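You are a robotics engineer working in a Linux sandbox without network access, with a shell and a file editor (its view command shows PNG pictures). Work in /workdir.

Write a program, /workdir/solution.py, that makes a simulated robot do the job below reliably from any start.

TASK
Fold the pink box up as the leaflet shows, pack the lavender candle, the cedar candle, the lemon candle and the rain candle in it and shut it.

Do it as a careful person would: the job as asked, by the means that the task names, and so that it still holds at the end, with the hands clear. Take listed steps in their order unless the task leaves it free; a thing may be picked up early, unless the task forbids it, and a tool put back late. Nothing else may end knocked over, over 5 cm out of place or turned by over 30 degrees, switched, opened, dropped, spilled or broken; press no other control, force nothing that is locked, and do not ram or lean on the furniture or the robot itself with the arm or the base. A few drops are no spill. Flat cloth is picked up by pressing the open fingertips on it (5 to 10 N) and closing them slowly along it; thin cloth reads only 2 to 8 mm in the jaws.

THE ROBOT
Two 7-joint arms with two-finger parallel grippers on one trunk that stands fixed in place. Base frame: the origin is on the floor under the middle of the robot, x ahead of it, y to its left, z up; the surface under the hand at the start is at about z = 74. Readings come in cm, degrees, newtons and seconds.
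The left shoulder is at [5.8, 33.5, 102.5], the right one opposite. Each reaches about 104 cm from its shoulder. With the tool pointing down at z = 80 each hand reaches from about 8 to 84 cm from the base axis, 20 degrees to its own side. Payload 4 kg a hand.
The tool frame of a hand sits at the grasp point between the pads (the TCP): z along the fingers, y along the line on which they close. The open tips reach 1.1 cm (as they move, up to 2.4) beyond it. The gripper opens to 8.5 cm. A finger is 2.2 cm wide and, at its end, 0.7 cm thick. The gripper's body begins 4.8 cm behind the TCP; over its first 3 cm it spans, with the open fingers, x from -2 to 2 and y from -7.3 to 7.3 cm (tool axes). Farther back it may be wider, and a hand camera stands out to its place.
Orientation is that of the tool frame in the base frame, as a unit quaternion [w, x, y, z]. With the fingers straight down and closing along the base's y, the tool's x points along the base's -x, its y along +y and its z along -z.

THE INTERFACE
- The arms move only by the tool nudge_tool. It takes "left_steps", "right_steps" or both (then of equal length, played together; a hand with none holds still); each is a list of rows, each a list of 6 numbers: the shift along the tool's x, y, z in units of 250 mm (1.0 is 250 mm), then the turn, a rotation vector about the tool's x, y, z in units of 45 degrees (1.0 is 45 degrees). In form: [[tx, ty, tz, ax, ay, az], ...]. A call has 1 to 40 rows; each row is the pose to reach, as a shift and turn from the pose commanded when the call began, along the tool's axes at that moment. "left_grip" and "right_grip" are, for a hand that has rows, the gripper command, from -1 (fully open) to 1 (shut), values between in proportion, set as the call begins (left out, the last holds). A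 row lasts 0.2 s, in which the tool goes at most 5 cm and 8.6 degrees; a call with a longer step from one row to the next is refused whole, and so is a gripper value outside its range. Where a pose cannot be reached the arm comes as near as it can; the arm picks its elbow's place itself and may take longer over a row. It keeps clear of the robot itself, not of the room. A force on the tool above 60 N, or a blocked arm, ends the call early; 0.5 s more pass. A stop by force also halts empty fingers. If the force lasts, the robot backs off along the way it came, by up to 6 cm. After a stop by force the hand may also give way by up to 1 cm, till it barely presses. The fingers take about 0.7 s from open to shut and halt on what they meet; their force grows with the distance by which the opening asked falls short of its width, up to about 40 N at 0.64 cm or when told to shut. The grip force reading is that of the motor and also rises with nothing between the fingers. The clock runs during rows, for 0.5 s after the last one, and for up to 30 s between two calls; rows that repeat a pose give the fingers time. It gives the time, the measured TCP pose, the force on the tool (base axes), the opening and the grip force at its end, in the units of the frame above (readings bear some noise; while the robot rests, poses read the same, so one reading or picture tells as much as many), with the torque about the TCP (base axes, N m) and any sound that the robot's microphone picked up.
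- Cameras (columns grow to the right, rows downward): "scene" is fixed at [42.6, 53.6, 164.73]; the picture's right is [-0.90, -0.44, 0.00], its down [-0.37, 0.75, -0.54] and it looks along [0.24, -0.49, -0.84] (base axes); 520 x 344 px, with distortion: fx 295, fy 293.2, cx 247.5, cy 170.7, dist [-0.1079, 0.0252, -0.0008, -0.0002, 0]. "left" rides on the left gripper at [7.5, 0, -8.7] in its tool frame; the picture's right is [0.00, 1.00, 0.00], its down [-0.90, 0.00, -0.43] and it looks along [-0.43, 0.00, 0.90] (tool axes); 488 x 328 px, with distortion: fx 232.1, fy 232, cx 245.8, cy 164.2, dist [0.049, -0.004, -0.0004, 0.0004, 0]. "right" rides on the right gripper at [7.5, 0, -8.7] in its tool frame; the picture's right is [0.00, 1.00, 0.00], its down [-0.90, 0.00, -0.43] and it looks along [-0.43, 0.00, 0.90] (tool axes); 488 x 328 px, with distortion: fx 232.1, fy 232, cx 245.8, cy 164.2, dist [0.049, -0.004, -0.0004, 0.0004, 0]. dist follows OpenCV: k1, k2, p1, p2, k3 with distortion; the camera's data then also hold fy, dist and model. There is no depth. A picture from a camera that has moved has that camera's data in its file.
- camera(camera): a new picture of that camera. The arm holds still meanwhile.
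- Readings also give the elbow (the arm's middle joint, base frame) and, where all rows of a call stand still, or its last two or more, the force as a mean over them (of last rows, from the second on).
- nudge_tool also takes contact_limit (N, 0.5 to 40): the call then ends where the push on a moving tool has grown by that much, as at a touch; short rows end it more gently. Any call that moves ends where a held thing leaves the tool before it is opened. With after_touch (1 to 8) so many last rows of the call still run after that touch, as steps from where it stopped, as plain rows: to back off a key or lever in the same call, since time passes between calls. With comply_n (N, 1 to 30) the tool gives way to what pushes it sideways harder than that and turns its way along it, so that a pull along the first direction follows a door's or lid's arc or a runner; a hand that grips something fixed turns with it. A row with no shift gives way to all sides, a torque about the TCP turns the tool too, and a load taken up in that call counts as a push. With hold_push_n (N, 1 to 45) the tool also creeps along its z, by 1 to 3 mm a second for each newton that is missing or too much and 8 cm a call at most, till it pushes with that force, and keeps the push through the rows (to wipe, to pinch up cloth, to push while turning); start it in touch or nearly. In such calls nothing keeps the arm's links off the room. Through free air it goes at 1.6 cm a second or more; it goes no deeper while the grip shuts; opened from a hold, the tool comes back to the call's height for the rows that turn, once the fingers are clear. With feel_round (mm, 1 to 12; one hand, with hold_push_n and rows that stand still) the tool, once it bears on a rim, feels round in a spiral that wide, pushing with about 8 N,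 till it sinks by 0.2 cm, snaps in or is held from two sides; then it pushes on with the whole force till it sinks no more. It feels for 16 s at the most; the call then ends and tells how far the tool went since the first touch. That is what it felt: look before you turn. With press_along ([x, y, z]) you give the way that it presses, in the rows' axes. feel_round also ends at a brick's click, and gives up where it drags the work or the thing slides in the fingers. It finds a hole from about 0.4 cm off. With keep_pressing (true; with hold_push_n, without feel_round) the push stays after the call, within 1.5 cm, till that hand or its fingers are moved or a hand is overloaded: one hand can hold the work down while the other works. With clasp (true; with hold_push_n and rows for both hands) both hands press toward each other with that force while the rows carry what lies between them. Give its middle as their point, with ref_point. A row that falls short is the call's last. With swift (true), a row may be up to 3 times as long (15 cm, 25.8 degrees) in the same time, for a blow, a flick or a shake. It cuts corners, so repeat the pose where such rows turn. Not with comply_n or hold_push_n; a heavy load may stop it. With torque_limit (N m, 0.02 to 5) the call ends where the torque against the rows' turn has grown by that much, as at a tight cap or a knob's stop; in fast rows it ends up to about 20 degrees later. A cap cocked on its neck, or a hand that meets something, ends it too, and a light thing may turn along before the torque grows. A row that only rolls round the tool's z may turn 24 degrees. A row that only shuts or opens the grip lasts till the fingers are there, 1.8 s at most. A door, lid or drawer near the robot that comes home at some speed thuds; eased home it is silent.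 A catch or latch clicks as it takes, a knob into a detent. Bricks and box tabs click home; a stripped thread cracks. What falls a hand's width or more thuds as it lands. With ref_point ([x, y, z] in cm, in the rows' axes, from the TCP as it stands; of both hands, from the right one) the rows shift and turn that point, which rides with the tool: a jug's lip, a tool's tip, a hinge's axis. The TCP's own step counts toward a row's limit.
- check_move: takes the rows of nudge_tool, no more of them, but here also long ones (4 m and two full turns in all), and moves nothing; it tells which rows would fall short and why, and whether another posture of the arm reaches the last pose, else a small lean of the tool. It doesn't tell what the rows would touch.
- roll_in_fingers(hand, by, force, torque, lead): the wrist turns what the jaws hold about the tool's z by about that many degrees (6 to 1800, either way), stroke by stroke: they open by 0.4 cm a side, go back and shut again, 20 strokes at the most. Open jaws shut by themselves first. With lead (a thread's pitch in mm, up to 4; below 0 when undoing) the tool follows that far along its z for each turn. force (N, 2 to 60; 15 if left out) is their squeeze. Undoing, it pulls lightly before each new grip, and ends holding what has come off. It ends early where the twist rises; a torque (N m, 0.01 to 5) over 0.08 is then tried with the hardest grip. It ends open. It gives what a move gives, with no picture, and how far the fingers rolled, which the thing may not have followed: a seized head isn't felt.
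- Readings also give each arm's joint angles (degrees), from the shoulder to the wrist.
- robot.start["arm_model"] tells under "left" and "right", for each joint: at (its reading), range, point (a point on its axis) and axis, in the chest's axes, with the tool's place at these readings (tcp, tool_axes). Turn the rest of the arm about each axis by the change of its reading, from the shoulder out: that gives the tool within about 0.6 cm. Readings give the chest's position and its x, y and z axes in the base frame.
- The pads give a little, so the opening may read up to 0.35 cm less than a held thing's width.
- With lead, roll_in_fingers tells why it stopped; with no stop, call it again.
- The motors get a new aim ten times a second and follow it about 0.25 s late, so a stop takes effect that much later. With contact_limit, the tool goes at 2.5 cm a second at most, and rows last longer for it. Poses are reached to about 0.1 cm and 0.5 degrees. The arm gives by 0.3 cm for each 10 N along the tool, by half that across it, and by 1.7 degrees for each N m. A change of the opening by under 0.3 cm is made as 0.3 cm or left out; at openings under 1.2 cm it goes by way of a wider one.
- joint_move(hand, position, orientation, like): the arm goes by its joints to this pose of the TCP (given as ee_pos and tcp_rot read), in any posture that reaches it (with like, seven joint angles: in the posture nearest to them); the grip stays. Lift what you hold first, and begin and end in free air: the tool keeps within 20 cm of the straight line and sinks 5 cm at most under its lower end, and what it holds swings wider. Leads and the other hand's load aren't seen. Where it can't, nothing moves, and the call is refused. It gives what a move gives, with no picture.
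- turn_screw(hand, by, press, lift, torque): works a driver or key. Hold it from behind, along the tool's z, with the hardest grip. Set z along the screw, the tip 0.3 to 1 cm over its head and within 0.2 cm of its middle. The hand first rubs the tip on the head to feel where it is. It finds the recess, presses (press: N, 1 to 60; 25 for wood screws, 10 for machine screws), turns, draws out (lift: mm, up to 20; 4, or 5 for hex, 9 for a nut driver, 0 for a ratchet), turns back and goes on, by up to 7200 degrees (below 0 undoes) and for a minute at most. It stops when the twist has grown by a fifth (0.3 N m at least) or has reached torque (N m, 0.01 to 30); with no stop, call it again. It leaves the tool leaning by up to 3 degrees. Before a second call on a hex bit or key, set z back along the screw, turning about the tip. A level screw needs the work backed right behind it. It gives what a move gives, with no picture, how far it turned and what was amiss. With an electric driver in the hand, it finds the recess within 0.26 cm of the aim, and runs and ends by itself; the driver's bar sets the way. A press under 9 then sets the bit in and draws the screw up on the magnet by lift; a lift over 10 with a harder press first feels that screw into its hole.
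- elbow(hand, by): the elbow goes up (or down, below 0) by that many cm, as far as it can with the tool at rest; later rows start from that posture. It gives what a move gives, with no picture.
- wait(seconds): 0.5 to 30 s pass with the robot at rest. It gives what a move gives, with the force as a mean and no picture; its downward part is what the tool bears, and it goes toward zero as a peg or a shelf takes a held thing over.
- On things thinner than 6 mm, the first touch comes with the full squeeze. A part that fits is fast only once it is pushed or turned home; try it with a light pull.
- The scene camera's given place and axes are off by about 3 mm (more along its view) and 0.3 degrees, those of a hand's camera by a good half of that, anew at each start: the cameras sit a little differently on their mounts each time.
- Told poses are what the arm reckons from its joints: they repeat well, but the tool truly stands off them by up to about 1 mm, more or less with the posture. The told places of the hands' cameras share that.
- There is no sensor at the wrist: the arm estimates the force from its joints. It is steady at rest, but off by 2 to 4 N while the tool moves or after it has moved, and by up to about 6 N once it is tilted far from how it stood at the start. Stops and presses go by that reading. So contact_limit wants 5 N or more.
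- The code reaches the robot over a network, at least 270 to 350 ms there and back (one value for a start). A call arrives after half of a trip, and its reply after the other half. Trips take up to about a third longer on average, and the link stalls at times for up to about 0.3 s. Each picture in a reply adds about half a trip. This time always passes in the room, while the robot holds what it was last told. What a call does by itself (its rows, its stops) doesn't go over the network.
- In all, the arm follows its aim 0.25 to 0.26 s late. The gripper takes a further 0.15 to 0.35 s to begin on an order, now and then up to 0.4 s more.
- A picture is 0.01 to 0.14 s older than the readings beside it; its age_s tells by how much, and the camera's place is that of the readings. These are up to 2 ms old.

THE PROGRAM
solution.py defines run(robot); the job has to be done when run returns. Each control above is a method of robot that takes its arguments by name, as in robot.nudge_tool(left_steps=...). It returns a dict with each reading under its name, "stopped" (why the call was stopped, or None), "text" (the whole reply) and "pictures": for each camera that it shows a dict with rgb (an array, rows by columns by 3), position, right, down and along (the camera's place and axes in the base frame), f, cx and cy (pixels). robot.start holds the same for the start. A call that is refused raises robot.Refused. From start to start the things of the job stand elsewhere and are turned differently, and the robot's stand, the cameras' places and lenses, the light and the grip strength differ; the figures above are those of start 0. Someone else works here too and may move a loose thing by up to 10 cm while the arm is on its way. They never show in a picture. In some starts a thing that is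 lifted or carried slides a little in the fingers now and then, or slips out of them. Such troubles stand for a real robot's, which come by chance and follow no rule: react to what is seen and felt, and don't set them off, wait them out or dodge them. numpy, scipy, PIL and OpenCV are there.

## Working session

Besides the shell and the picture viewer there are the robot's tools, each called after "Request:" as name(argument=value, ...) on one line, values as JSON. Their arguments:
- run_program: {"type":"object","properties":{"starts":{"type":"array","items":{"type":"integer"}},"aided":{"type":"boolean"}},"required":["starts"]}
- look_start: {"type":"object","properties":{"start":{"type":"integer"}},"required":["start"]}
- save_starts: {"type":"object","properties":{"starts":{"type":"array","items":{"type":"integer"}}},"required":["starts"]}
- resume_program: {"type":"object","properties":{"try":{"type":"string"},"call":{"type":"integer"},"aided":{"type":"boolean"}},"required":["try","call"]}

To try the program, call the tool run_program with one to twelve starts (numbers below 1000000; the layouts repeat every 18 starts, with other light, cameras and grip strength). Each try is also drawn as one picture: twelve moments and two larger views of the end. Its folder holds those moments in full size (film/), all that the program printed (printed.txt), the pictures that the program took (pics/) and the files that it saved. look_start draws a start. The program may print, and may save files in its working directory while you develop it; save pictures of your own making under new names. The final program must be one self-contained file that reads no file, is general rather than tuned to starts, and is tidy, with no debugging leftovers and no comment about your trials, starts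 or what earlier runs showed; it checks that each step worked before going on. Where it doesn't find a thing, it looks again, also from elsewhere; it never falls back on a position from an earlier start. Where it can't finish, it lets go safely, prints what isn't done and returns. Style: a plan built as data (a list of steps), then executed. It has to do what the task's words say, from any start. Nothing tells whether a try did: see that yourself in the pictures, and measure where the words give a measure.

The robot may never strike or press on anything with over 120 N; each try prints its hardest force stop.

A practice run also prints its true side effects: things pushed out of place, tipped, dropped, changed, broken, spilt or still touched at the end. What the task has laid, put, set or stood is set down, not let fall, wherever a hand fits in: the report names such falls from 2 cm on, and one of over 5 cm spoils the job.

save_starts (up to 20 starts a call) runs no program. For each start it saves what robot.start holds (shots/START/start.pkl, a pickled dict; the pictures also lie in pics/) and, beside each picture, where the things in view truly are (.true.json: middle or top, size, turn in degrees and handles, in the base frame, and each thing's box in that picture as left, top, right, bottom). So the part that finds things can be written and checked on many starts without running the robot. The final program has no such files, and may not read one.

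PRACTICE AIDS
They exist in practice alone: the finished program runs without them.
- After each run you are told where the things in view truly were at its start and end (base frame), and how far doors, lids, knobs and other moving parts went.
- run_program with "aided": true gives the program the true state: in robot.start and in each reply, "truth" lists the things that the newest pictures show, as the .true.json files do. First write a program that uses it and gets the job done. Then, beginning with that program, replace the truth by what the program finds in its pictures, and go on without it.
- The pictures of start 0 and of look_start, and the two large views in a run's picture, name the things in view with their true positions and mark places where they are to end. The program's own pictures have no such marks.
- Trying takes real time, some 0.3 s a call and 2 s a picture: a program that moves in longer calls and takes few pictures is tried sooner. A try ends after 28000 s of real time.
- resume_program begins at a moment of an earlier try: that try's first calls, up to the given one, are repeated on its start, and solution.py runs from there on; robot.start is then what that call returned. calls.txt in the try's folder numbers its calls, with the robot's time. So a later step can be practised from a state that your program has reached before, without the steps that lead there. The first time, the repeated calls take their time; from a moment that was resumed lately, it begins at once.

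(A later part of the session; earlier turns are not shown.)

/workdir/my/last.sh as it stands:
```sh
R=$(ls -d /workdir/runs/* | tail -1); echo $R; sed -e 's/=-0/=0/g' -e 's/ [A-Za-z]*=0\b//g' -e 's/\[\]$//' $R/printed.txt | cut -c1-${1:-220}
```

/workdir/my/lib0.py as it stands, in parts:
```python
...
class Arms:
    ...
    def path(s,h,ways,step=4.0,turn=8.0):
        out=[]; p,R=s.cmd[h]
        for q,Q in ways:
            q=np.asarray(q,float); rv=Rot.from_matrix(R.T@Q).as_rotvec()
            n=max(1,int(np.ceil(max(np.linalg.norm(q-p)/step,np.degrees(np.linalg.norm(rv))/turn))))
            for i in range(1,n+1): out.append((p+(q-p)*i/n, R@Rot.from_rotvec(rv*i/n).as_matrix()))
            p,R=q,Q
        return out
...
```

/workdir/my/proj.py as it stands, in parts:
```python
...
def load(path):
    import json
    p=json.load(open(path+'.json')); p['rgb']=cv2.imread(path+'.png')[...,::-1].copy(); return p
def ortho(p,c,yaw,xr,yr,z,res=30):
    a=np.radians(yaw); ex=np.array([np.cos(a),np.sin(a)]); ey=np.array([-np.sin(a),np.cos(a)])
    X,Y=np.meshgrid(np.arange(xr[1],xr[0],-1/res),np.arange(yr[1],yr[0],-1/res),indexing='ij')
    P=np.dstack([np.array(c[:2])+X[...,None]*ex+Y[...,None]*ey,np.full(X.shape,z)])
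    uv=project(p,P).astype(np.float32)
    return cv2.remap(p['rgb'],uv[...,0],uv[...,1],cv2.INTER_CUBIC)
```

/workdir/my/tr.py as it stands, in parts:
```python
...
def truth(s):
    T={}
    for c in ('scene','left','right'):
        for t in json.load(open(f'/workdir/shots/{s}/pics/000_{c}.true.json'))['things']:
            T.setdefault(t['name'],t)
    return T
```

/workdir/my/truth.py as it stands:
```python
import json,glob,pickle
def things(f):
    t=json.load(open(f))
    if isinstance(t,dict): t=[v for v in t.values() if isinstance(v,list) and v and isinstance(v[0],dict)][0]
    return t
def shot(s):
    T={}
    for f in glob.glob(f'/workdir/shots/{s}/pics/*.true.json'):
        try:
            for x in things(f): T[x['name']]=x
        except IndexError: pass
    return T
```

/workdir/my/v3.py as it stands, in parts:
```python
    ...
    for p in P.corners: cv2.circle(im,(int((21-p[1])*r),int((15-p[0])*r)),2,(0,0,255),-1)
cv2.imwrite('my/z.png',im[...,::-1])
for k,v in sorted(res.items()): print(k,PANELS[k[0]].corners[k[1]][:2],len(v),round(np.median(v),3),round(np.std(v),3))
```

View /workdir/start0/pics/000_scene.png

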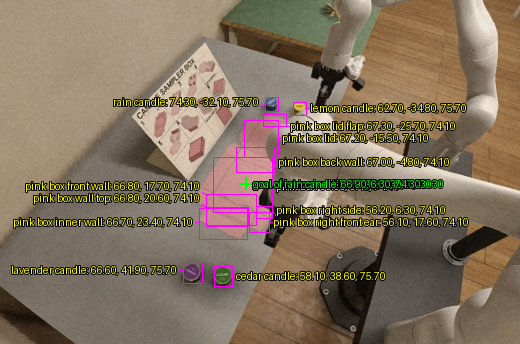

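```bash
cd /workdir; ls runs/031_start0 runs/030_start0; ls runs/0{1,2,3}*/pics/*_left.png runs/0{1,2,3}*/pics/*_right.png | grep -v 000_ | wc -l; cat shots/0/pics/000_left.true.json | head -c 2500; python3 -c "
import pickle; s=pickle.load(open('shots/0/start.pkl','rb')); print(s.keys()); print(s['arm_model']['left']); print(s['pictures']['left'].keys())"
```

```text
runs/030_start0:
calls.txt
film
film.png
pics
printed.txt
solution.py

runs/031_start0:
calls.txt
film
film.png
pics
printed.txt
solution.py
34
{"time_s": 0.0, "things": [{"name": "pink box", "centre": [66.9, 6.4, 74.1], "size": [16.3, 17.3, 0.3], "yaw": -179.0, "tilt": 0, "foot_top_z": [74.0, 74.3], "box": [73, 175, 190, 250]}, {"name": "lavender candle", "centre": [66.6, 41.9, 75.7], "size": [5.1, 5.1, 3.4], "yaw": 0.0, "tilt": 0, "foot_top_z": [74.0, 77.4], "box": [316, 204, 325, 231]}, {"name": "pink box inside", "top": [66.9, 6.3, 74.3], "size": [13.6, 13.6], "yaw": -179.0}, {"name": "cedar candle", "centre": [58.1, 38.6, 75.7], "size": [5.1, 5.1, 3.4], "yaw": -152.0, "tilt": 0, "foot_top_z": [74.0, 77.4], "box": [303, 159, 340, 196]}, {"name": "lemon candle", "centre": [62.7, -34.8, 75.7], "size": [5.1, 5.1, 3.4], "yaw": -153.0, "tilt": 0, "foot_top_z": [74.0, 77.4]}, {"name": "rain candle", "centre": [74.3, -32.1, 75.7], "size": [5.1, 5.1, 3.4], "yaw": 71.0, "tilt": 0, "foot_top_z": [74.0, 77.4]}, {"name": "pink box right lid wing", "centre": [57.5, -15.9, 74.1], "handles": [[56.0, -17.1, 74.1]], "moves": "turns", "axis": [-0.01, 1.0, 0.0], "pivot": [59.5, -15.6, 74.1], "now": 0.0, "shut_open": [90.0, 0.0], "box": [-5, 157, 39, 181]}, {"name": "pink box right front ear", "centre": [56.1, 17.6, 74.1], "handles": [[56.5, 19.9, 74.1]], "moves": "turns", "axis": [1.0, 0.01, 0.0], "pivot": [56.1, 14.7, 74.1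], "now": -0.0, "shut_open": [90.0, 0.0], "box": [173, 148, 212, 174]}, {"name": "pink box right back ear", "centre": [56.3, -4.8, 74.1], "handles": [[56.8, -7.0, 74.1]], "moves": "turns", "axis": [-1.0, -0.01, 0.0], "pivot": [56.2, -2.0, 74.1], "now": 0.0, "shut_open": [90.0, 0.0], "box": [29, 149, 75, 176]}, {"name": "pink box lid", "centre": [67.2, -15.5, 74.1], "moves": "turns", "axis": [-1.0, -0.01, 0.0], "pivot": [67.1, -7.3, 74.1], "now": 0.0, "shut_open": [90.0, 0.0], "box": [-6, 179, 73, 252]}, {"name": "pink box lid flap", "centre": [67.3, -25.7, 74.1], "handles": [[67.3, -27.1, 74.1]], "moves": "turns", "axis": [-1.0, -0.01, 0.0], "pivot": [67.2, -23.6, 74.1], "now": 0.0, "shut_open": [90.0, 0.0]}, {"name": "pink box inner wall", "centre": [66.7, 23.4, 74.1], "handles": [[66.7, 25.1, 74.1]], "moves": "turns", "axis": [1.0, 0.01, 0.0], "pivot": [66.8, 20.9, 74.1], "now": -0.0, "shut_open": [90.0, 0.0], "box": [212, 177, 244, 247]}, {"name": "pink box back wall", "centre": [67.0, -4.8, 74.1], "moves": "turns", "axis": [-1.0, -0.01, 0.0], "pivot": [67.0, -2.2, 74.1], "now": -0.0, "shut_open": [90.0, 0.0], "box": [40, 177, 101, 252]}, {"name": "pink box wall top", "centre": [66.8, 20.6,dict_keys(['stopped', 'text', 't', 'left_ee_pos', 'left_tcp_rot', 'left_contact_force', 'left_ft_torque', 'left_width', 'left_gripper_force', 'left_joint angles', 'left_elbow', 'right_ee_pos', 'right_tcp_rot', 'right_contact_force', 'right_ft_torque', 'right_width', 'right_gripper_force', 'right_joint angles', 'right_elbow', 'chest position', 'chest axes', 'pictures', 'arm_model'])
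{'at': [-19.4, 22.66, -40.4, 92.53, 15.38, 70.44, 156.02], 'range': [[-175.0, 175.0], [-126.0, 126.0], [-175.0, 175.0], [2.0, 145.0], [-175.0, 175.0], [-117.0, 117.0], [-175.0, 175.0]], 'point': [[6.0, 33.0, -12.84], [5.82, 33.51, 0.0], [13.25, 36.8, 19.41], [20.7, 38.91, 38.99], [38.45, 30.34, 32.19], [47.57, 26.26, 28.65], [47.58, 26.24, 11.91]], 'axis': [[0.0, 0.0, -1.0], [-0.3321, 0.9432, 0.0], [0.3633, 0.1279, 0.9228], [0.3112, 0.917, -0.2496], [0.8612, -0.3832, -0.3339], [0.4066, 0.9136, 0.0004], [0.001, 0.0, -1.0]], 'slides': [False, False, False, False, False, False, False], 'tcp': [47.59, 26.24, -2.3], 'tool_axes': [[-1.0, 0.0001, -0.001], [0.0001, 1.0, 0.0], [0.001, 0.0, -1.0]]}
dict_keys(['position', 'right', 'down', 'along', 'f', 'cx', 'cy', 'fy', 'dist', 'model', 'age_s', 'rgb'])
```

```bash
cd /workdir; cat > my/v4.py <<'E'
import sys; sys.path.insert(0,'my')
import truth,pickle,numpy as np,cv2
from proj import *
ims=[]
for s in range(18):
    T=truth.shot(s); S=pickle.load(open(f'shots/{s}/start.pkl','rb'))
    print(s,T['pink box']['centre'][:2],round((T['pink box']['yaw']+360)%360-180),{n[:3]:T[n]['centre'][:2] for n in T if n.endswith('candle')},S['right_joint angles'][6],S['left_joint angles'][6],np.round(S['arm_model']['right']['axis'][6]))
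    p=load(f'shots/{s}/pics/000_scene')
    im=ortho(p,(0,0),0,(40,112),(-75,75),74,res=3.5)
    for x in (50,60,70,80,90): cv2.line(im,(0,int((112-x)*3.5)),(8,int((112-x)*3.5)),(255,0,0))
    for y in range(-60,61,20): cv2.line(im,(int((75-y)*3.5),0),(int((75-y)*3.5),8),(255,0,0))
    cv2.putText(im,str(s),(10,25),0,0.7,(255,255,0),2); ims.append(im)
cv2.imwrite('my/z.png',np.vstack([np.hstack(ims[i:i+3]) for i in range(0,18,3)])[...,::-1])
E
python3 my/v4.py
```

```text
0 [66.9, 6.4] 1 {'lav': [66.6, 41.9], 'ced': [58.1, 38.6], 'lem': [62.7, -34.8], 'rai': [74.3, -32.1]} 140.7 156.0 [-0. -0.  1.]
1 [64.4, -0.4] -10 {'lav': [66.2, 28.5], 'ced': [63.3, 38.9], 'lem': [83.5, -35.9], 'rai': [67.9, -40.1]} -134.4 143.4 [0. 0. 1.]
2 [65.8, 8.0] -2 {'lav': [60.5, 39.2], 'ced': [71.0, 46.7], 'lem': [68.3, -36.7], 'rai': [79.5, -35.6]} 142.6 146.8 [ 0. -0.  1.]
3 [66.5, 3.5] -12 {'lav': [69.1, 36.0], 'ced': [85.8, 29.5], 'lem': [74.7, -33.9], 'rai': [82.9, -31.3]} -133.7 153.6 [-0.  0.  1.]
4 [66.2, 3.5] 8 {'lav': [53.6, 21.9], 'ced': [54.4, 31.2], 'lem': [51.6, -37.6], 'rai': [72.6, -42.1]} 142.7 141.1 [-0. -0.  1.]
5 [67.7, 6.4] -10 {'lav': [59.4, 33.2], 'ced': [72.8, 36.8], 'lem': [60.3, -31.0], 'rai': [66.3, -42.3]} 137.6 142.5 [-0. -0.  1.]
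6 [65.5, 6.7] 10 {'lav': [59.2, 42.9], 'ced': [74.4, 38.9], 'lem': [61.2, -34.0], 'rai': [57.0, -25.1]} 143.4 128.0 [ 0. -0.  1.]
7 [65.5, 11.1] -3 {'lav': [55.8, 34.4], 'ced': [61.7, 48.0], 'lem': [77.0, -25.0]} -135.8 155.2 [-0. -0.  1.]
8 [65.4, 14.7] -12 {'lav': [70.8, 36.5], 'ced': [77.9, 44.9], 'lem': [71.7, -29.3], 'rai': [60.4, -41.9]} 144.0 158.0 [-0. -0.  1.]
9 [66.5, 3.1] -13 {'lav': [63.1, 38.7], 'ced': [54.5, 32.0], 'lem': [76.5, -25.3], 'rai': [65.4, -34.1]} 141.0 151.4 [-0. -0.  1.]
10 [64.6, -3.1] 3 {'lav': [86.5, 25.5], 'ced': [58.1, 25.6], 'lem': [64.0, -40.7], 'rai': [82.6, -47.8]} 146.7 149.3 [-0. -0.  1.]
11 [65.4, 2.6] -9 {'lav': [66.3, 32.9], 'ced': [68.5, 40.9], 'lem': [83.3, -31.4], 'rai': [72.1, -34.9]} -133.8 147.5 [-0.  0.  1.]
12 [62.1, 6.8] 6 {'lav': [56.4, 50.4], 'ced': [50.9, 40.4], 'lem': [53.9, -26.7], 'rai': [87.0, -22.9]} 140.0 127.8 [-0.  0.  1.]
13 [63.2, 4.5] -7 {'lav': [83.9, 32.1], 'ced': [62.7, 41.1], 'lem': [57.7, -33.3], 'rai': [80.8, -47.8]} 143.0 145.8 [-0.  0.  1.]
14 [64.8, 16.6] 18 {'lav': [56.6, 38.8], 'ced': [64.7, 46.8], 'lem': [58.9, -41.4], 'rai': [76.8, -33.7]} 140.1 126.8 [-0. -0.  1.]
15 [64.3, 2.8] -11 {'lav': [52.3, 29.5], 'ced': [69.1, 36.4], 'lem': [83.8, -33.5], 'rai': [55.0, -45.9]} 142.4 143.1 [-0.  0.  1.]
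16 [66.1, 13.6] 3 {'lav': [81.4, 42.0], 'ced': [62.0, 43.9], 'lem': [54.4, -34.5], 'rai': [64.7, -28.7]} 141.9 157.4 [0. 0. 1.]
17 [65.7, 13.0] -2 {'lav': [59.4, 47.1], 'ced': [84.6, 47.2], 'lem': [66.3, -25.4], 'rai': [66.6, -39.3]} 142.2 143.8 [-0.  0.  1.]
```

View /workdir/my/z.png

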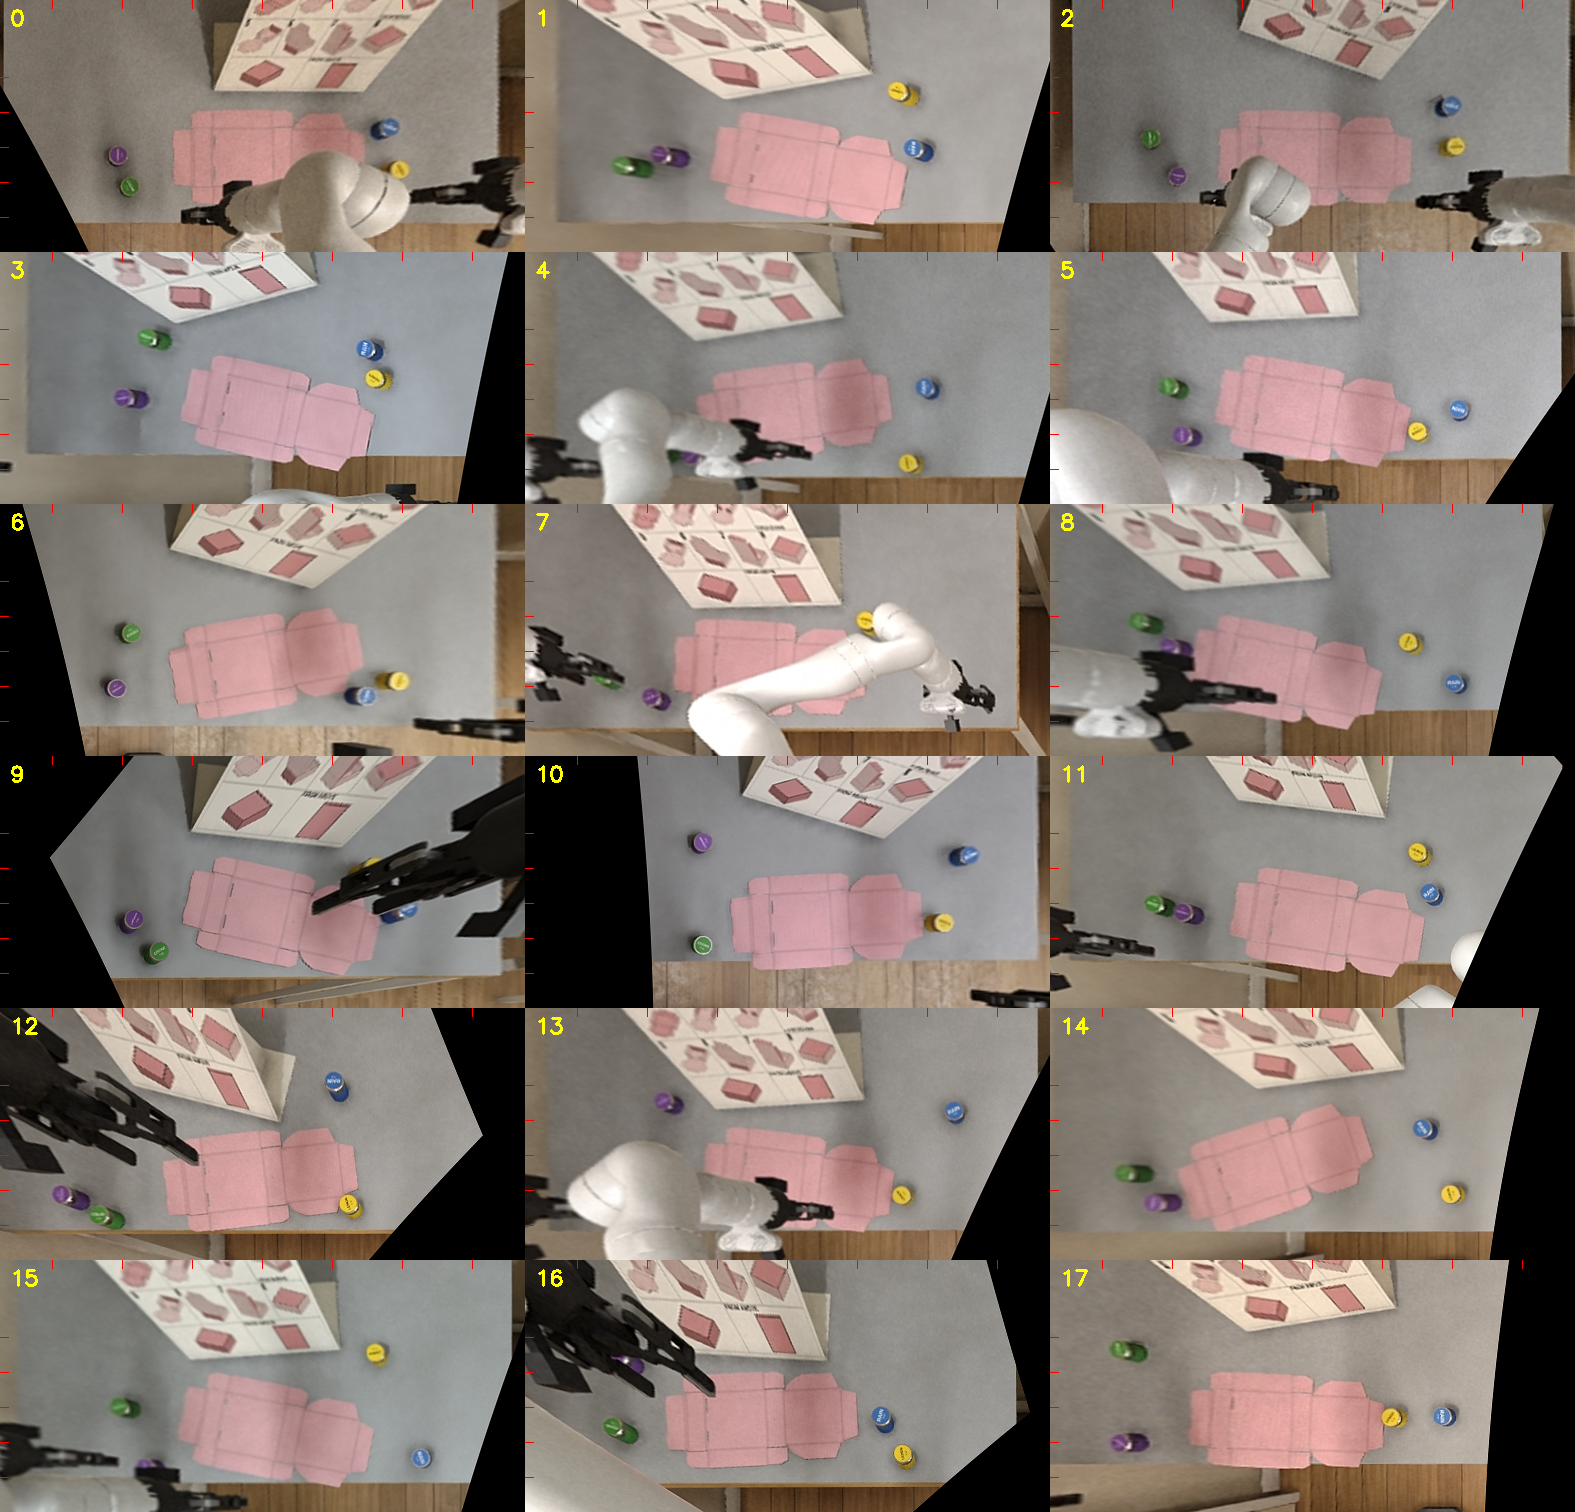

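```bash
cd /workdir; for r in runs/*; do grep -l "s_pre\|s_roll" $r/printed.txt; done; f=$(grep -l "end of s_roll" runs/*/printed.txt | tail -1); sed -e 's/=-0/=0/g' -e 's/ [A-Za-z]*=0\b//g' $f | cut -c1-230 | head -70; cat runs/031_start0/printed.txt | sed -e 's/ [nf][A-Z]*E*=[-0-9]*//g' | cut -c1-220; tail -5 runs/031_start0/calls.txt | cut -c1-300
```

```text
runs/012_start0/printed.txt
runs/013_start0/printed.txt
runs/014_start0/printed.txt
runs/015_start0/printed.txt
#2 side in: L[62.6 12.0 80.0] F[2.0 1.8 0.3] R[52.2 0.4 76.5] F[-3.2 -1.2 16.1] | box ([53.6, 6.2, 74.1], -172.0, 0) fS=90 fFE=86 nS=70 nBE=-1 nFE=88 []
#3 side: L[64.7 12.3 86.5] F[0.1 1.5 -1.0] R[52.2 0.4 76.5] F[-3.1 -1.2 16.0] | box ([53.6, 6.2, 74.1], -172.0, 0) nS=70 nBE=-1 fS=78 fFE=86 nFE=88 []
#5 side in: L[43.4 9.2 80.0] F[-2.6 0.4 0.7] R[52.2 0.4 76.5] F[-3.1 -0.9 15.9] | box ([53.6, 6.2, 74.1], -172.0, 0) nS=90 nFE=88 nBE=-1 fS=78 fFE=86 []
#6 side: L[41.3 8.9 86.4] F[-0.3 2.4 -1.1] R[52.2 0.4 76.5] F[-3.0 -1.0 15.8] | box ([53.6, 6.2, 74.1], -172.0, 0) nS=81 nBE=-1 nFE=88 fS=78 fFE=86 []
== end of s_sides call 6
STOPPED stopped in row 10 (left hand): the arm was blocked (upper arm on something 
#8 below: L[42.8 28.1 75.8] F[-3.4 3.8 2.9] R[52.1 0.2 81.6] F[-0.1 -1.5 -0.7] | box ([53.5, 6.2, 74.1], -172.0, 0) nBE=-1 nS=81 fS=78 nFE=88 fFE=86 ['the left upper arm leant on something, up to 114 N', 'hardest press of base, tr
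#11 hold: L[42.8 28.1 75.8] F[0.0 3.6 -1.4] R[51.8 19.1 76.4] F[-1.7 -4.8 13.4] | box ([53.6, 6.1, 74.2], -172.0, 0) nFE=88 fFE=86 nS=81 fS=78 nBE=-1 ['the left upper arm leant on something, up to 10 N', 'hardest press of base, tr
#12 40: L[43.5 24.7 77.3] F[-2.5 9.1 -4.8] R[52.0 18.9 76.4] F[-0.1 -7.1 14.2] | box ([54.5, 6.1, 74.2], -169.0, 0) WT=10 IW=28 nFE=88 fFE=86 nS=81 fS=78 nBE=-1 ['hardest press of base, trunk or arm so far: 109 N', 'stops so far: 
STOPPED stopped in row 9 (left hand): the arm was blocked (upper arm on something o
#13 released: L[42.6 26.1 74.2] F[-0.1 4.2 -1.2] R[52.0 19.0 76.4] F[-0.1 -1.2 2.2] | box ([54.5, 6.2, 74.2], -169.0, 0) IW=11 nFE=88 fFE=86 nS=81 fS=78 nBE=-1 ['the left upper arm leant on something, up to 55 N', 'hardest press o
#14 holder off: L[42.6 26.1 74.2] F[-0.3 4.2 -1.8] R[52.8 15.6 78.1] F[-1.0 0.5 0.4] | box ([54.4, 6.2, 74.2], -169.0, 0) fFE=86 nFE=88 IW=11 fS=78 nS=81 nBE=-1 ['hardest press of base, trunk or arm so far: 109 N', 'stops so far: 
off right 1.06 1.0 [-1.5, 94.1, -87.8, 75.6, 70.4, 49.4, -54.4] 
hardest press of base, trunk or arm so far: 109 N
stops so far: 2
#15 holder on: L[42.6 26.1 74.2] F[-0.3 4.2 -1.8] R[52.8 15.7 76.3] F[-0.9 -1.6 3.5] | box ([54.5, 6.2, 74.2], -169.0, 0) fFE=86 nFE=88 IW=11 fS=78 nS=81 nBE=-1 ['hardest press of base, trunk or arm so far: 109 N', 'stops so far: 
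#17 40: L[43.4 23.9 77.3] F[-1.3 5.4 -4.9] R[52.8 15.7 76.5] F[-1.9 -2.9 6.9] | box ([54.6, 6.2, 74.2], -169.0, 0) FW=4 WT=13 fFE=86 nFE=88 IW=24 fS=78 nS=81 nBE=-1 ['hardest press of base, trunk or arm so far: 109 N', 'stops so f
#18 90: L[50.1 21.8 79.6] F[-4.7 6.4 -4.1] R[53.0 15.6 76.5] F[-0.3 -3.0 6.2] | box ([54.8, 6.0, 74.1], -169.0, 0) FW=5 IW=26 WT=56 nFE=88 fFE=86 nS=81 fS=78 nBE=-1 ['hardest press of base, trunk or arm so far: 109 N', 'stops so f
#19 110: L[50.4 20.5 79.5] F[-2.2 7.3 -1.2] R[53.0 15.6 76.5] F[-0.1 -2.7 5.3] | box ([54.8, 6.0, 74.1], -169.0, 0) FW=4 IW=26 WT=78 nFE=88 fFE=86 nS=81 fS=78 nBE=-1 ['hardest press of base, trunk or arm so far: 109 N', 'stops so 
#20 120: L[50.5 20.0 79.3] F[-2.3 8.5 -1.7] R[53.0 15.6 76.4] F[-0.1 -3.0 4.8] | box ([54.8, 6.0, 74.2], -169.0, 0) FW=2 IW=25 WT=89 nFE=88 fFE=86 nS=81 fS=78 nBE=-1 ['hardest press of base, trunk or arm so far: 109 N', 'stops so 
#21 released: L[42.9 27.1 79.8] F[0.2 2.5 -2.2] R[52.9 15.6 76.4] F[-0.2 -2.6 4.0] | box ([54.8, 6.0, 74.2], -168.0, 0) WT=44 IW=12 nFE=88 fFE=86 nS=81 fS=78 nBE=-1 ['hardest press of base, trunk or arm so far: 109 N', 'stops so f
off right 1.76 0.9 [-13.8, 88.2, -85.9, 82.2, 69.2, 61.0, -51.3] , 1.0]]
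hardest press of base, trunk or arm so far: 109 N
stops so far: 2
#25 hold: L[42.9 27.1 79.7] F[0.2 2.9 -2.2] R[55.0 0.6 76.5] F[-4.1 -4.6 19.1] | box ([54.8, 6.0, 74.1], -168.0, 0) nS=81 nBE=-1 fS=78 IW=12 WT=44 nFE=88 fFE=86 ['hardest press of base, trunk or arm so far: 109 N', 'stops so far: 
== end of s_pre call 25
#26 below: L[44.4 19.5 72.9] F[-1.4 5.9 -0.7] R[55.0 0.6 76.5] F[-3.8 -4.4 19.2] | box ([54.8, 6.0, 74.1], -168.0, 0) WT=62 nFE=88 FW=2 IW=15 nS=81 nBE=-1 fS=78 fFE=86 ['hardest press of base, trunk or arm so far: 109 N', 'stops s
#27 30: L[44.5 19.0 76.8] F[-0.2 4.6 -5.8] R[55.1 0.7 76.5] F[-3.3 -3.8 19.0] | box ([54.8, 6.0, 74.1], -168.0, 0) nFE=88 WT=44 IW=12 FW=33 nS=81 nBE=-1 fS=78 fFE=86 ['hardest press of base, trunk or arm so far: 109 N', 'stops so 
#28 70: L[45.0 16.6 79.3] F[-1.5 6.3 -4.4] R[55.1 0.7 76.5] F[-2.9 -3.5 18.8] | box ([54.9, 6.0, 74.1], -168.0, 0) nFE=88 WT=44 FW=72 IW=12 nS=81 nBE=-1 fS=78 fFE=86 ['hardest press of base, trunk or arm so far: 109 N', 'stops so 
#29 released: L[43.3 24.8 77.8] F[0.1 2.4 -1.2] R[55.1 0.7 76.5] F[-2.8 -3.7 18.9] | box ([54.9, 6.1, 74.1], -168.0, 0) nS=81 nBE=-1 WT=44 fS=78 IW=12 nFE=88 FW=34 fFE=86 ['hardest press of base, trunk or arm so far: 109 N', 'stop
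== end of s_fw call 29
#30 behind: L[51.4 22.9 78.8] F[-0.6 4.2 -2.8] R[55.1 0.7 76.5] F[-2.7 -2.8 18.6] | box ([54.9, 6.1, 74.1], -168.0, 0) IW=12 WT=44 FW=34 nS=81 nBE=-1 nFE=88 fFE=86 fS=78 ['hardest press of base, trunk or arm so far: 109 N', 'stops
#31 a: L[52.3 18.1 80.1] F[-1.4 6.5 -1.4] R[55.1 0.7 76.5] F[-2.4 -3.0 18.8] | box ([54.9, 6.1, 74.1], -168.0, 0) WT=61 IW=14 FW=66 nFE=88 fFE=86 nS=81 nBE=-1 fS=78 ['hardest press of base, trunk or arm so far: 109 N', 'stops so f
#32 b: L[52.9 15.3 81.0] F[-2.9 7.6 -2.1] R[55.1 0.7 76.5] F[-2.4 -3.0 18.6] | box ([54.9, 6.1, 74.1], -168.0, 0) WT=53 IW=14 FW=82 nFE=88 fFE=90 nS=81 nBE=-1 fS=78 ['hardest press of base, trunk or arm so far: 109 N', 'stops so f
#33 lean 35: L[53.1 14.3 81.0] F[-1.2 4.8 2.3] R[55.1 0.7 76.5] F[-2.0 -2.3 18.1] | box ([54.9, 6.1, 74.1], -168.0, 0) WT=56 IW=21 FW=88 nFE=94 fFE=100 nS=82 nBE=-1 fS=80 ['hardest press of base, trunk or arm so far: 109 N', 'stop
#34 lean 20: L[53.3 13.6 80.9] F[-1.7 5.3 4.0] R[55.1 0.7 76.5] F[-1.9 -2.7 18.4] | box ([54.9, 6.1, 74.1], -168.0, 0) WT=64 IW=25 FW=91 nFE=100 fFE=107 nS=85 nBE=-1 fS=85 ['hardest press of base, trunk or arm so far: 109 N', 'sto
#35 lean 5: L[53.5 12.7 80.8] F[-1.3 0.7 7.5] R[55.1 0.7 76.5] F[-1.9 -2.3 18.4] | box ([54.9, 6.1, 74.1], -168.0, 0) WT=64 IW=37 FW=91 nFE=99 fFE=107 nS=86 nBE=-1 fS=88 ['hardest press of base, trunk or arm so far: 109 N', 'stops
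#36 lean -10: L[53.5 12.4 79.9] F[0.5 1.5 4.5] R[55.1 0.7 76.5] F[-1.8 -2.1 18.1] | box ([54.9, 6.1, 74.1], -168.0, 0) WT=90 IW=32 FW=91 nFE=94 fFE=94 nS=89 nBE=-1 fS=89 ['hardest press of base, trunk or arm so far: 109 N', 'stops
#37 w 3.9 3.92 0.5: L[53.4 12.8 79.3] F[1.2 -0.6 3.5] R[55.1 0.7 76.5] F[-1.7 -2.0 18.6] | box ([54.9, 6.1, 74.1], -168.0, 0) WT=97 IW=35 FW=90 nFE=92 fFE=92 nS=90 nBE=-1 fS=90 ['hardest press of base, trunk or arm so far: 109 N',
#38 w 3.2 3.08 1.4: L[53.4 13.2 78.6] F[2.0 -2.5 1.5] R[55.1 0.7 76.5] F[-1.5 -2.0 18.5] | box ([54.9, 6.1, 74.1], -168.0, 0) WT=98 IW=49 FW=90 nFE=91 fFE=90 nS=90 nBE=-1 fS=90 ['hardest press of base, trunk or arm so far: 109 N',
#39 w 2.3 2.4 2.2: L[53.3 13.5 78.1] F[2.5 -1.9 3.6] R[55.1 0.7 76.5] F[-1.3 -1.6 18.2] | box ([54.9, 6.1, 74.1], -168.0, 0) WT=97 IW=60 FW=90 nFE=90 fFE=90 nS=90 nBE=-1 fS=90 ['hardest press of base, trunk or arm so far: 109 N', 
off right 1.05 0.6 [-13.4, 84.1, -89.2, 81.6, 66.4, 65.1, -52.8] t press of base, trunk or arm so far: 109 N
stops so far: 2
#40 holder off: L[53.3 13.6 78.1] F[1.7 -1.4 3.9] R[54.9 0.7 81.4] F[-0.7 -1.0 0.4] | box ([54.9, 6.2, 74.1], -168.0, 0) WT=97 IW=60 FW=90 nFE=90 fFE=90 nS=90 nBE=-1 fS=90 ['hardest press of base, trunk or arm so far: 109 N', 'sto
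#41 w 1.5 1.96 21.5: L[53.2 14.1 78.1] F[-1.6 -0.5 6.1] R[54.9 0.7 81.4] F[-0.7 -0.9 0.4] | box ([54.9, 6.4, 74.1], -168.0, 0) WT=87 IW=77 FW=89 nFE=90 fFE=90 nBE=-1 nS=89 fS=89 ['hardest press of base, trunk or arm so far: 109 N'
#42 w 0.95 1.68 32.8: L[53.2 14.2 78.1] F[-1.6 -0.8 6.0] R[54.9 0.7 81.4] F[-0.8 -0.8 0.4] | box ([54.9, 6.4, 74.1], -168.0, 0) IW=89 WT=79 FW=89 nFE=90 fFE=90 nBE=-1 nS=88 fS=88 ['hardest press of base, trunk or arm so far: 109 N
#43 open: L[53.2 14.2 78.2] F[-0.5 0.9 0.1] R[55.0 0.7 81.4] F[-1.0 -0.9 0.4] | box ([54.8, 6.8, 74.2], -168.0, 0) IW=80 WT=76 FW=88 nFE=90 fFE=90 nBE=-1 nS=88 fS=88 ['hardest press of base, trunk or arm so far: 109 N', 'stops so 
#44 up: L[51.0 5.2 94.4] F[-0.8 1.0 -0.2] R[55.0 0.7 81.4] F[0.1 -0.1 0.5] | box ([53.2, 5.1, 74.2], -163.0, 0) fS=79 nS=81 nBE=-1 IW=48 fFE=86 nFE=88 FW=51 WT=56 ['hardest press of base, trunk or arm so far: 109 N', 'stops so far
== end of s_roll call 45
#2 block: L[62.6 17.8 79.6] F[-2.3 4.5 -2.2] R[58.0 -30.0 94.0] F[0.1 2.2 -1.0] E[39.3 54.6 116.4] | ([62.6, 6.8, 74.1], 180.0, 0) IW=85 FLAP=53 LID=-2 BW=26
#4 in: L[62.6 17.8 79.6] F[-2.2 3.9 -1.5] R[62.4 -4.2 81.1] F[-1.2 -2.6 -0.6] E[39.3 54.7 116.4] | ([62.8, 6.5, 74.1], -179.0, 0) IW=85 BW=90 LID=6 FLAP=53
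#5 t 38: L[62.6 17.8 79.6] F[-1.9 5.4 -1.3] R[62.5 0.7 81.5] F[-0.7 -2.5 2.9] E[39.3 54.7 116.4] | ([62.7, 7.0, 74.1], -180.0, 0) IW=86 LID=58 BW=90 FLAP=53
#6 left off: L[62.6 19.2 88.9] F[-2.4 4.5 -2.4] R[62.5 0.7 81.4] F[-0.4 -3.1 2.1] E[36.4 54.6 121.9] | ([62.7, 7.0, 74.1], -180.0, 0) LID=58 BW=90 FLAP=53 IW=86
#7 flap in: L[62.6 15.0 85.8] F[-0.4 7.1 1.1] R[62.5 0.6 81.4] F[-0.2 -4.8 1.0] E[38.5 52.6 120.6] | ([62.7, 7.0, 74.1], -180.0, 0) FLAP=102 LID=67 BW=84 IW=86
#8 a: L[62.6 15.5 84.1] F[-0.3 5.5 0.0] R[62.4 1.1 81.2] F[-1.2 -2.7 2.9] E[38.8 53.3 119.3] | ([62.7, 7.0, 74.1], -180.0, 0) FLAP=104 LID=72 BW=86 IW=86
#9 b: L[62.6 15.9 82.6] F[0.1 5.5 -0.9] R[62.4 1.4 80.8] F[-2.2 -3.6 2.2] E[39.1 53.6 118.3] | ([62.7, 7.0, 74.1], -180.0, 0) FLAP=105 LID=76 BW=87 IW=86
#10 c: L[62.5 16.1 81.9] F[-1.9 6.6 -1.1] R[62.4 1.6 80.7] F[-1.3 -2.5 3.4] E[39.2 53.7 117.9] | ([62.7, 7.0, 74.1], -180.0, 0) FLAP=102 LID=80 BW=86 IW=86
#11 d: L[62.5 16.5 82.0] F[-2.1 2.3 -1.2] R[62.4 1.8 80.3] F[0.8 -0.9 1.2] E[39.1 54.0 117.9] | ([62.7, 7.0, 74.1], -180.0, 0) FLAP=92 LID=84 BW=87 IW=86
#12 left off: L[62.6 21.2 85.3] F[-1.3 3.2 -4.2] R[62.4 1.7 80.4] F[0.2 0.0 0.8] E[36.8 56.0 119.6] | ([62.7, 7.0, 74.1], -180.0, 0) LID=84 BW=87 FLAP=92 IW=86
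#13 t 14: L[62.6 21.2 85.2] F[-1.3 3.2 -4.2] R[62.5 1.9 80.1] F[0.5 -1.3 2.3] E[36.8 56.0 119.6] | ([62.7, 7.0, 74.1], -180.0, 0) LID=88 BW=87 FLAP=91 IW=86
#14 t 11: L[62.6 21.2 85.2] F[-1.4 3.3 -4.0] R[62.5 2.0 79.8] F[-0.2 -0.2 0.7] E[36.8 56.0 119.6] | ([62.7, 7.0, 74.1], -180.0, 0) LID=91 BW=87 FLAP=88 IW=86
#15 t 8: L[62.6 21.2 85.2] F[-1.5 3.3 -4.0] R[62.4 2.1 79.8] F[-1.1 -1.2 1.8] E[36.8 56.0 119.6] | ([62.7, 7.0, 74.1], -180.0, 0) LID=93 BW=88 IW=86 FLAP=86
#16 t 6: L[62.6 21.1 85.2] F[-1.4 3.2 -3.9] R[62.5 2.1 79.6] F[-0.5 -1.4 2.7] E[36.8 56.0 119.6] | ([62.7, 7.0, 74.1], -180.0, 0) LID=95 BW=88 IW=86 FLAP=85
#17 off: L[62.6 21.2 85.2] F[-1.4 3.2 -4.0] R[62.5 1.2 80.0] F[0.0 -0.5 -1.0] E[36.8 56.0 119.6] | ([62.7, 7.0, 74.1], -180.0, 0) BW=88 LID=95 IW=86 FLAP=85
#18 off: L[62.6 21.2 85.2] F[-1.4 3.2 -4.0] R[62.5 0.2 87.6] F[-0.5 1.6 -0.5] E[36.8 56.0 119.6] | ([62.7, 7.0, 74.1], -180.0, 0) IW=86 LID=95 FLAP=85 BW=88
#19 later: L[62.6 21.2 85.2] F[-1.4 3.2 -4.0] R[62.5 0.2 87.5] F[-0.6 1.5 -0.6] E[36.8 56.0 119.6] | ([62.7, 7.0, 74.1], -180.0, 0) LID=95 IW=86 BW=88 FLAP=85
== end of s_shut3 call 22
359 802.9 s nudge_tool
360 813.8 s wait
361 814.1 s camera
362 814.6 s camera
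363 815.1 s camera
```

```bash
cd /workdir; for r in 013 014 015 016 017; do echo "## $r"; grep STAGES= runs/${r}_start0/solution.py | tail -1; grep -h "blocked\|leant" runs/${r}_start0/printed.txt | head -2 | cut -c1-150;  done; for r in 013 014; do sed -e 's/=-0/=0/g' -e 's/ [A-Za-z]*=0\b//g' -e "s/ \['.*//" -e 's/ nBE=-1//' runs/${r}_start0/printed.txt | grep "^#" | cut -c1-190 | tail -36 | head -36 > /tmp/$r.txt; done; cat /tmp/014.txt | head -22; sed -e 's/=-0/=0/g' -e "s/ \['.*//" runs/016_start0/printed.txt | cut -c1-200|head; grep -h "joint" runs/0*/printed.txt | head -3
```

```text
## 013
STAGES=[s_sides,s_pre,s_fw,s_roll]
## 014
STAGES=[s_sides,s_pre,s_fw,s_roll]
## 015
STAGES=[s_sides,s_pre,s_fw,s_roll]
STOPPED stopped in row 10 (left hand): the arm was blocked (upper arm on something 
#8 below: L[42.8 28.1 75.8] F[-3.4 3.8 2.9] R[52.1 0.2 81.6] F[-0.1 -1.5 -0.7] | box ([53.5, 6.2, 74.1], -172.0, 0) BW=0 nBE=-1 nS=81 IW=0 WT=0 fBE=-0
## 016
## 017
#2 side in: L[62.6 12.0 80.0] F[2.0 1.8 -0.2] R[52.2 0.4 76.5] F[-3.2 -1.1 16.0] | box ([53.6, 6.2, 74.1], -172.0, 0) fS=89 fFE=86 nS=70 nFE=88 ["left joints allow a turn about the tool's z 
#3 side: L[64.7 12.3 86.4] F[0.1 1.5 -0.7] R[52.2 0.4 76.5] F[-3.2 -1.1 16.0] | box ([53.6, 6.2, 74.1], -172.0, 0) nS=70 fS=78 fFE=86 nFE=88 ["left joints allow a turn about the tool's z of:
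#5 side in: L[43.4 9.2 80.0] F[-3.1 0.8 0.2] R[52.2 0.4 76.5] F[-3.0 -1.0 15.8] | box ([53.6, 6.2, 74.1], -172.0, 0) nS=90 nFE=88 fS=78 fFE=86 ["left joints allow a turn about the tool's z o
#6 side: L[41.2 8.9 86.4] F[-0.1 2.5 -0.5] R[52.2 0.4 76.5] F[-2.9 -1.1 15.9] | box ([53.6, 6.2, 74.1], -172.0, 0) nS=81 nFE=88 fS=78 fFE=86 ["left joints allow a turn about the tool's z of:
#8 below: L[43.5 26.5 74.3] F[-1.1 4.2 -1.7] R[52.1 0.3 81.6] F[0.2 -0.8 -0.7] | box ([53.6, 6.2, 74.2], -172.0, 0) nS=81 fS=78 nFE=88 fFE=86 ["left joints allow a turn about the tool's z of
#11 hold: L[43.5 26.5 74.4] F[-1.2 3.9 -1.7] R[51.8 19.1 76.3] F[-1.9 -2.9 13.8] | box ([53.6, 6.1, 74.2], -172.0, 0) nFE=88 fFE=86 nS=81 fS=78 ["right joints allow a turn about the tool's z
#12 20: L[43.7 25.4 75.7] F[-2.9 8.2 -4.2] R[51.9 19.0 76.4] F[-1.1 -4.3 13.5] | box ([54.1, 6.0, 74.2], -170.0, 0) WT=6 IW=13 nFE=88 fFE=86 nS=81 fS=78 ["left joints allow a turn about the 
#13 40: L[43.9 24.6 77.2] F[-1.9 8.8 -5.7] R[51.9 18.9 76.4] F[-2.0 -6.4 15.4] | box ([54.2, 6.0, 74.2], -170.0, 0) WT=8 IW=30 nFE=88 fFE=86 nS=81 fS=78 ["left joints allow a turn about the 
#14 holder off: L[43.9 24.4 77.3] F[-1.3 3.7 -3.1] R[52.1 15.7 77.3] F[-1.0 -0.5 0.4] | box ([55.1, 3.8, 74.2], -168.0, 0) WT=1 IW=12 nFE=87 fFE=86 nS=81 fS=78 ["right joints allow a turn ab
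#15 holder on: L[43.8 24.4 77.3] F[-1.4 3.7 -3.1] R[52.2 15.8 76.3] F[-2.3 -3.3 16.9] | box ([55.1, 3.8, 74.2], -168.0, 0) WT=1 IW=12 nFE=87 fFE=86 nS=81 fS=78 ["right joints allow a turn ab
#16 90: L[50.2 22.0 79.7] F[-1.8 3.3 -2.7] R[52.2 15.8 76.3] F[-2.3 -3.2 17.0] | box ([55.1, 3.8, 74.2], -168.0, 0) WT=1 IW=12 nFE=87 fFE=86 nS=81 fS=78 ["left joints allow a turn about the 
#17 110: L[50.3 20.7 79.5] F[-1.3 5.2 -2.1] R[52.2 15.8 76.3] F[-2.2 -3.2 16.9] | box ([55.1, 3.8, 74.2], -168.0, 0) WT=1 IW=12 nFE=87 fFE=86 nS=81 fS=78 ["left joints allow a turn about the
#18 120: L[50.4 20.0 79.3] F[-1.2 5.5 -1.7] R[52.2 15.8 76.3] F[-2.3 -3.2 16.9] | box ([55.1, 3.8, 74.2], -168.0, 0) WT=1 IW=12 nFE=87 fFE=86 nS=81 fS=78 ["left joints allow a turn about the
#19 released: L[43.3 27.7 79.7] F[0.0 1.9 -2.6] R[52.2 15.8 76.3] F[-2.4 -3.4 17.3] | box ([55.1, 3.8, 74.2], -168.0, 0) WT=1 IW=12 nFE=87 fFE=86 nS=81 fS=78 ["left joints allow a turn about
#23 hold: L[43.3 27.6 79.7] F[-0.4 2.1 -2.2] R[55.2 -1.7 76.5] F[-4.2 -3.0 15.5] | box ([55.1, 3.8, 74.1], -168.0, 0) nS=81 fS=78 IW=12 WT=1 nFE=87 fFE=86 ["right joints allow a turn about t
#24 below: L[44.5 19.1 74.4] F[-4.7 15.6 1.9] R[55.7 -2.1 76.5] F[3.0 -8.0 15.4] | box ([55.9, 2.5, 74.1], -166.0, 0) IW=22 WT=6 nS=81 nFE=87 fS=78 fFE=86 ["left joints allow a turn about th
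#25 30: L[45.1 16.4 76.6] F[-2.2 10.0 -1.9] R[55.8 -2.1 76.5] F[4.7 -8.5 14.8] | box ([56.5, 1.2, 74.1], -164.0, 0) IW=28 nS=81 WT=12 nFE=87 FW=8 fS=78 fFE=86 ["left joints allow a turn abou
#26 60: L[45.5 15.0 78.4] F[-4.2 12.1 -0.9] R[55.7 -2.1 76.5] F[4.7 -8.0 14.7] | box ([56.5, 1.2, 74.1], -164.0, 0) IW=22 nS=81 WT=10 nFE=87 FW=29 fS=78 fFE=86 ["left joints allow a turn abo
#27 80: L[45.6 14.2 79.4] F[-7.7 21.3 10.4] R[55.7 -2.1 76.5] F[4.9 -8.0 14.5] | box ([56.6, 1.1, 74.1], -164.0, 0) IW=14 nS=81 nFE=87 WT=6 FW=41 fS=78 fFE=86 ["left joints allow a turn abou
#28 released: L[43.8 22.5 77.7] F[-0.5 2.1 -0.1] R[55.6 -1.9 76.5] F[3.1 -5.9 14.3] | box ([56.5, 1.3, 74.1], -164.0, 0) nS=81 IW=12 fS=78 WT=1 nFE=87 fFE=86 FW=17 ["left joints allow a turn
#29 behind: L[51.8 17.9 78.8] F[-1.2 6.4 -1.4] R[55.7 -1.9 76.5] F[4.5 -5.5 13.8] | box ([56.9, 1.0, 74.1], -168.0, 0) IW=34 WT=12 nS=81 FW=33 nFE=87 fS=78 fFE=86 ["left joints allow a turn 
#30 a: L[53.1 13.1 80.2] F[-2.0 7.7 -2.8] R[55.7 -1.9 76.5] F[4.5 -5.4 13.8] | box ([56.8, 1.0, 74.1], -168.0, 0) WT=8 IW=22 FW=82 nFE=88 nS=80 fFE=87 fS=78 ["left joints allow a turn about 
#1 low: L[53.4 13.4 77.9] F[-2.7 -3.9 18.5] R[55.1 0.7 76.5] F[-1.0 -1.3 18.0] E[33.9 20.8 131.5] | ([54.9, 6.1, 74.1], -168.0, 0) IW=61 WT=97 FW=90 nFE=90 fFE=90 BW=0 nS=90 nBE=-1 fS=90 fBE=0 []
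off right 1.05 0.6 [-13.4, 84.3, -89.5, 81.5, 66.6, 65.3, -52.8]
#2 holder off: L[53.4 13.4 77.9] F[-3.2 -3.7 19.0] R[55.0 0.7 81.4] F[-0.8 -1.5 0.2] E[33.9 20.8 131.5] | ([54.9, 6.1, 74.1], -168.0, 0) IW=61 WT=97 FW=90 nFE=90 fFE=90 BW=0 nS=90 nBE=-1 fS=90 fBE=0 [
#3 w 1.9 2.2 12.4: L[53.5 14.0 77.8] F[-2.1 -0.6 14.8] R[55.0 0.7 81.4] F[-0.8 -1.4 0.5] E[34.1 22.6 132.0] | ([54.9, 6.4, 74.1], -169.0, 0) IW=72 FW=89 WT=90 fFE=90 nFE=90 BW=0 nS=89 nBE=-1 fS=89 fBE
#4 w 1.5 1.96 23.4: L[53.4 14.2 77.7] F[1.1 -4.0 12.6] R[55.0 0.7 81.4] F[-0.8 -1.7 0.7] E[34.3 24.7 132.5] | ([54.9, 6.4, 74.1], -169.0, 0) IW=81 FW=89 WT=84 fFE=90 nFE=90 BW=0 nS=89 nBE=-1 fS=89 fBE
#5 w 1.2 1.4 8.8: L[53.3 14.6 77.7] F[0.6 -0.7 12.8] R[55.0 0.7 81.4] F[-0.8 -1.5 0.6] E[34.6 27.0 132.8] | ([54.9, 6.4, 74.2], -169.0, 0) IW=102 FW=89 WT=72 fFE=90 nFE=90 BW=0 nS=89 nBE=-1 fS=89 fBE=
#6 w 0.9 1.4 22.1: L[53.3 14.8 77.7] F[0.1 -3.5 13.4] R[55.0 0.7 81.4] F[-0.9 -1.6 0.6] E[34.8 28.9 132.9] | ([54.9, 6.5, 74.6], -169.0, 3) IW=102 FW=89 WT=71 fFE=90 nFE=90 BW=-2 nBE=-1 nS=89 fBE=0 fS
#7 w 0.9 1.08 7.8: L[53.3 14.6 77.5] F[-1.3 1.1 12.0] R[55.0 0.7 81.4] F[-1.1 -1.5 0.4] E[34.1 22.8 132.1] | ([54.9, 6.6, 74.2], -168.0, 0) IW=108 FW=90 WT=70 fFE=90 nFE=90 BW=0 nBE=-1 nS=88 fS=88 fBE
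#8 open: L[53.3 14.6 77.5] F[-0.1 0.8 0.0] R[55.0 0.7 81.4] F[-1.2 -1.2 0.6] E[34.1 22.8 132.1] | ([54.9, 6.6, 74.2], -168.0, 0) IW=108 FW=90 WT=70 fFE=90 nFE=90 BW=0 nBE=-1 nS=88 fS=88 fBE=0 []
#9 up: L[53.2 14.7 86.3] F[-0.4 0.5 -0.2] R[55.0 0.7 81.4] F[-1.2 -1.1 0.6] E[30.0 24.6 136.0] | ([54.9, 6.6, 74.2], -168.0, 0) WT=70 BW=0 IW=108 FW=90 nBE=-1 nS=88 nFE=90 fFE=90 fBE=0 fS=88 []
dict_keys(['stopped', 'text', 't', 'left_ee_pos', 'left_tcp_rot', 'left_contact_force', 'left_ft_torque', 'left_width', 'left_gripper_force', 'left_joint angles', 'left_elbow', 'right_ee_pos', 'right_tcp_rot', 'right_contact_force', 'right_ft_torque', 'right_width', 'right_gripper_force', 'right_joint angles', 'right_elbow', "left joints allow a turn about the tool's z of", 'chest position', 'chest axes', 'truth', 'pictures'])
left_joint angles: [-34.1, 15.7, -40.5, 91.5, 10.4, 76.6, 172.2]
right_joint angles: [-8.9, 33.0, -47.4, 80.7, 24.3, 76.7, 140.7]
```

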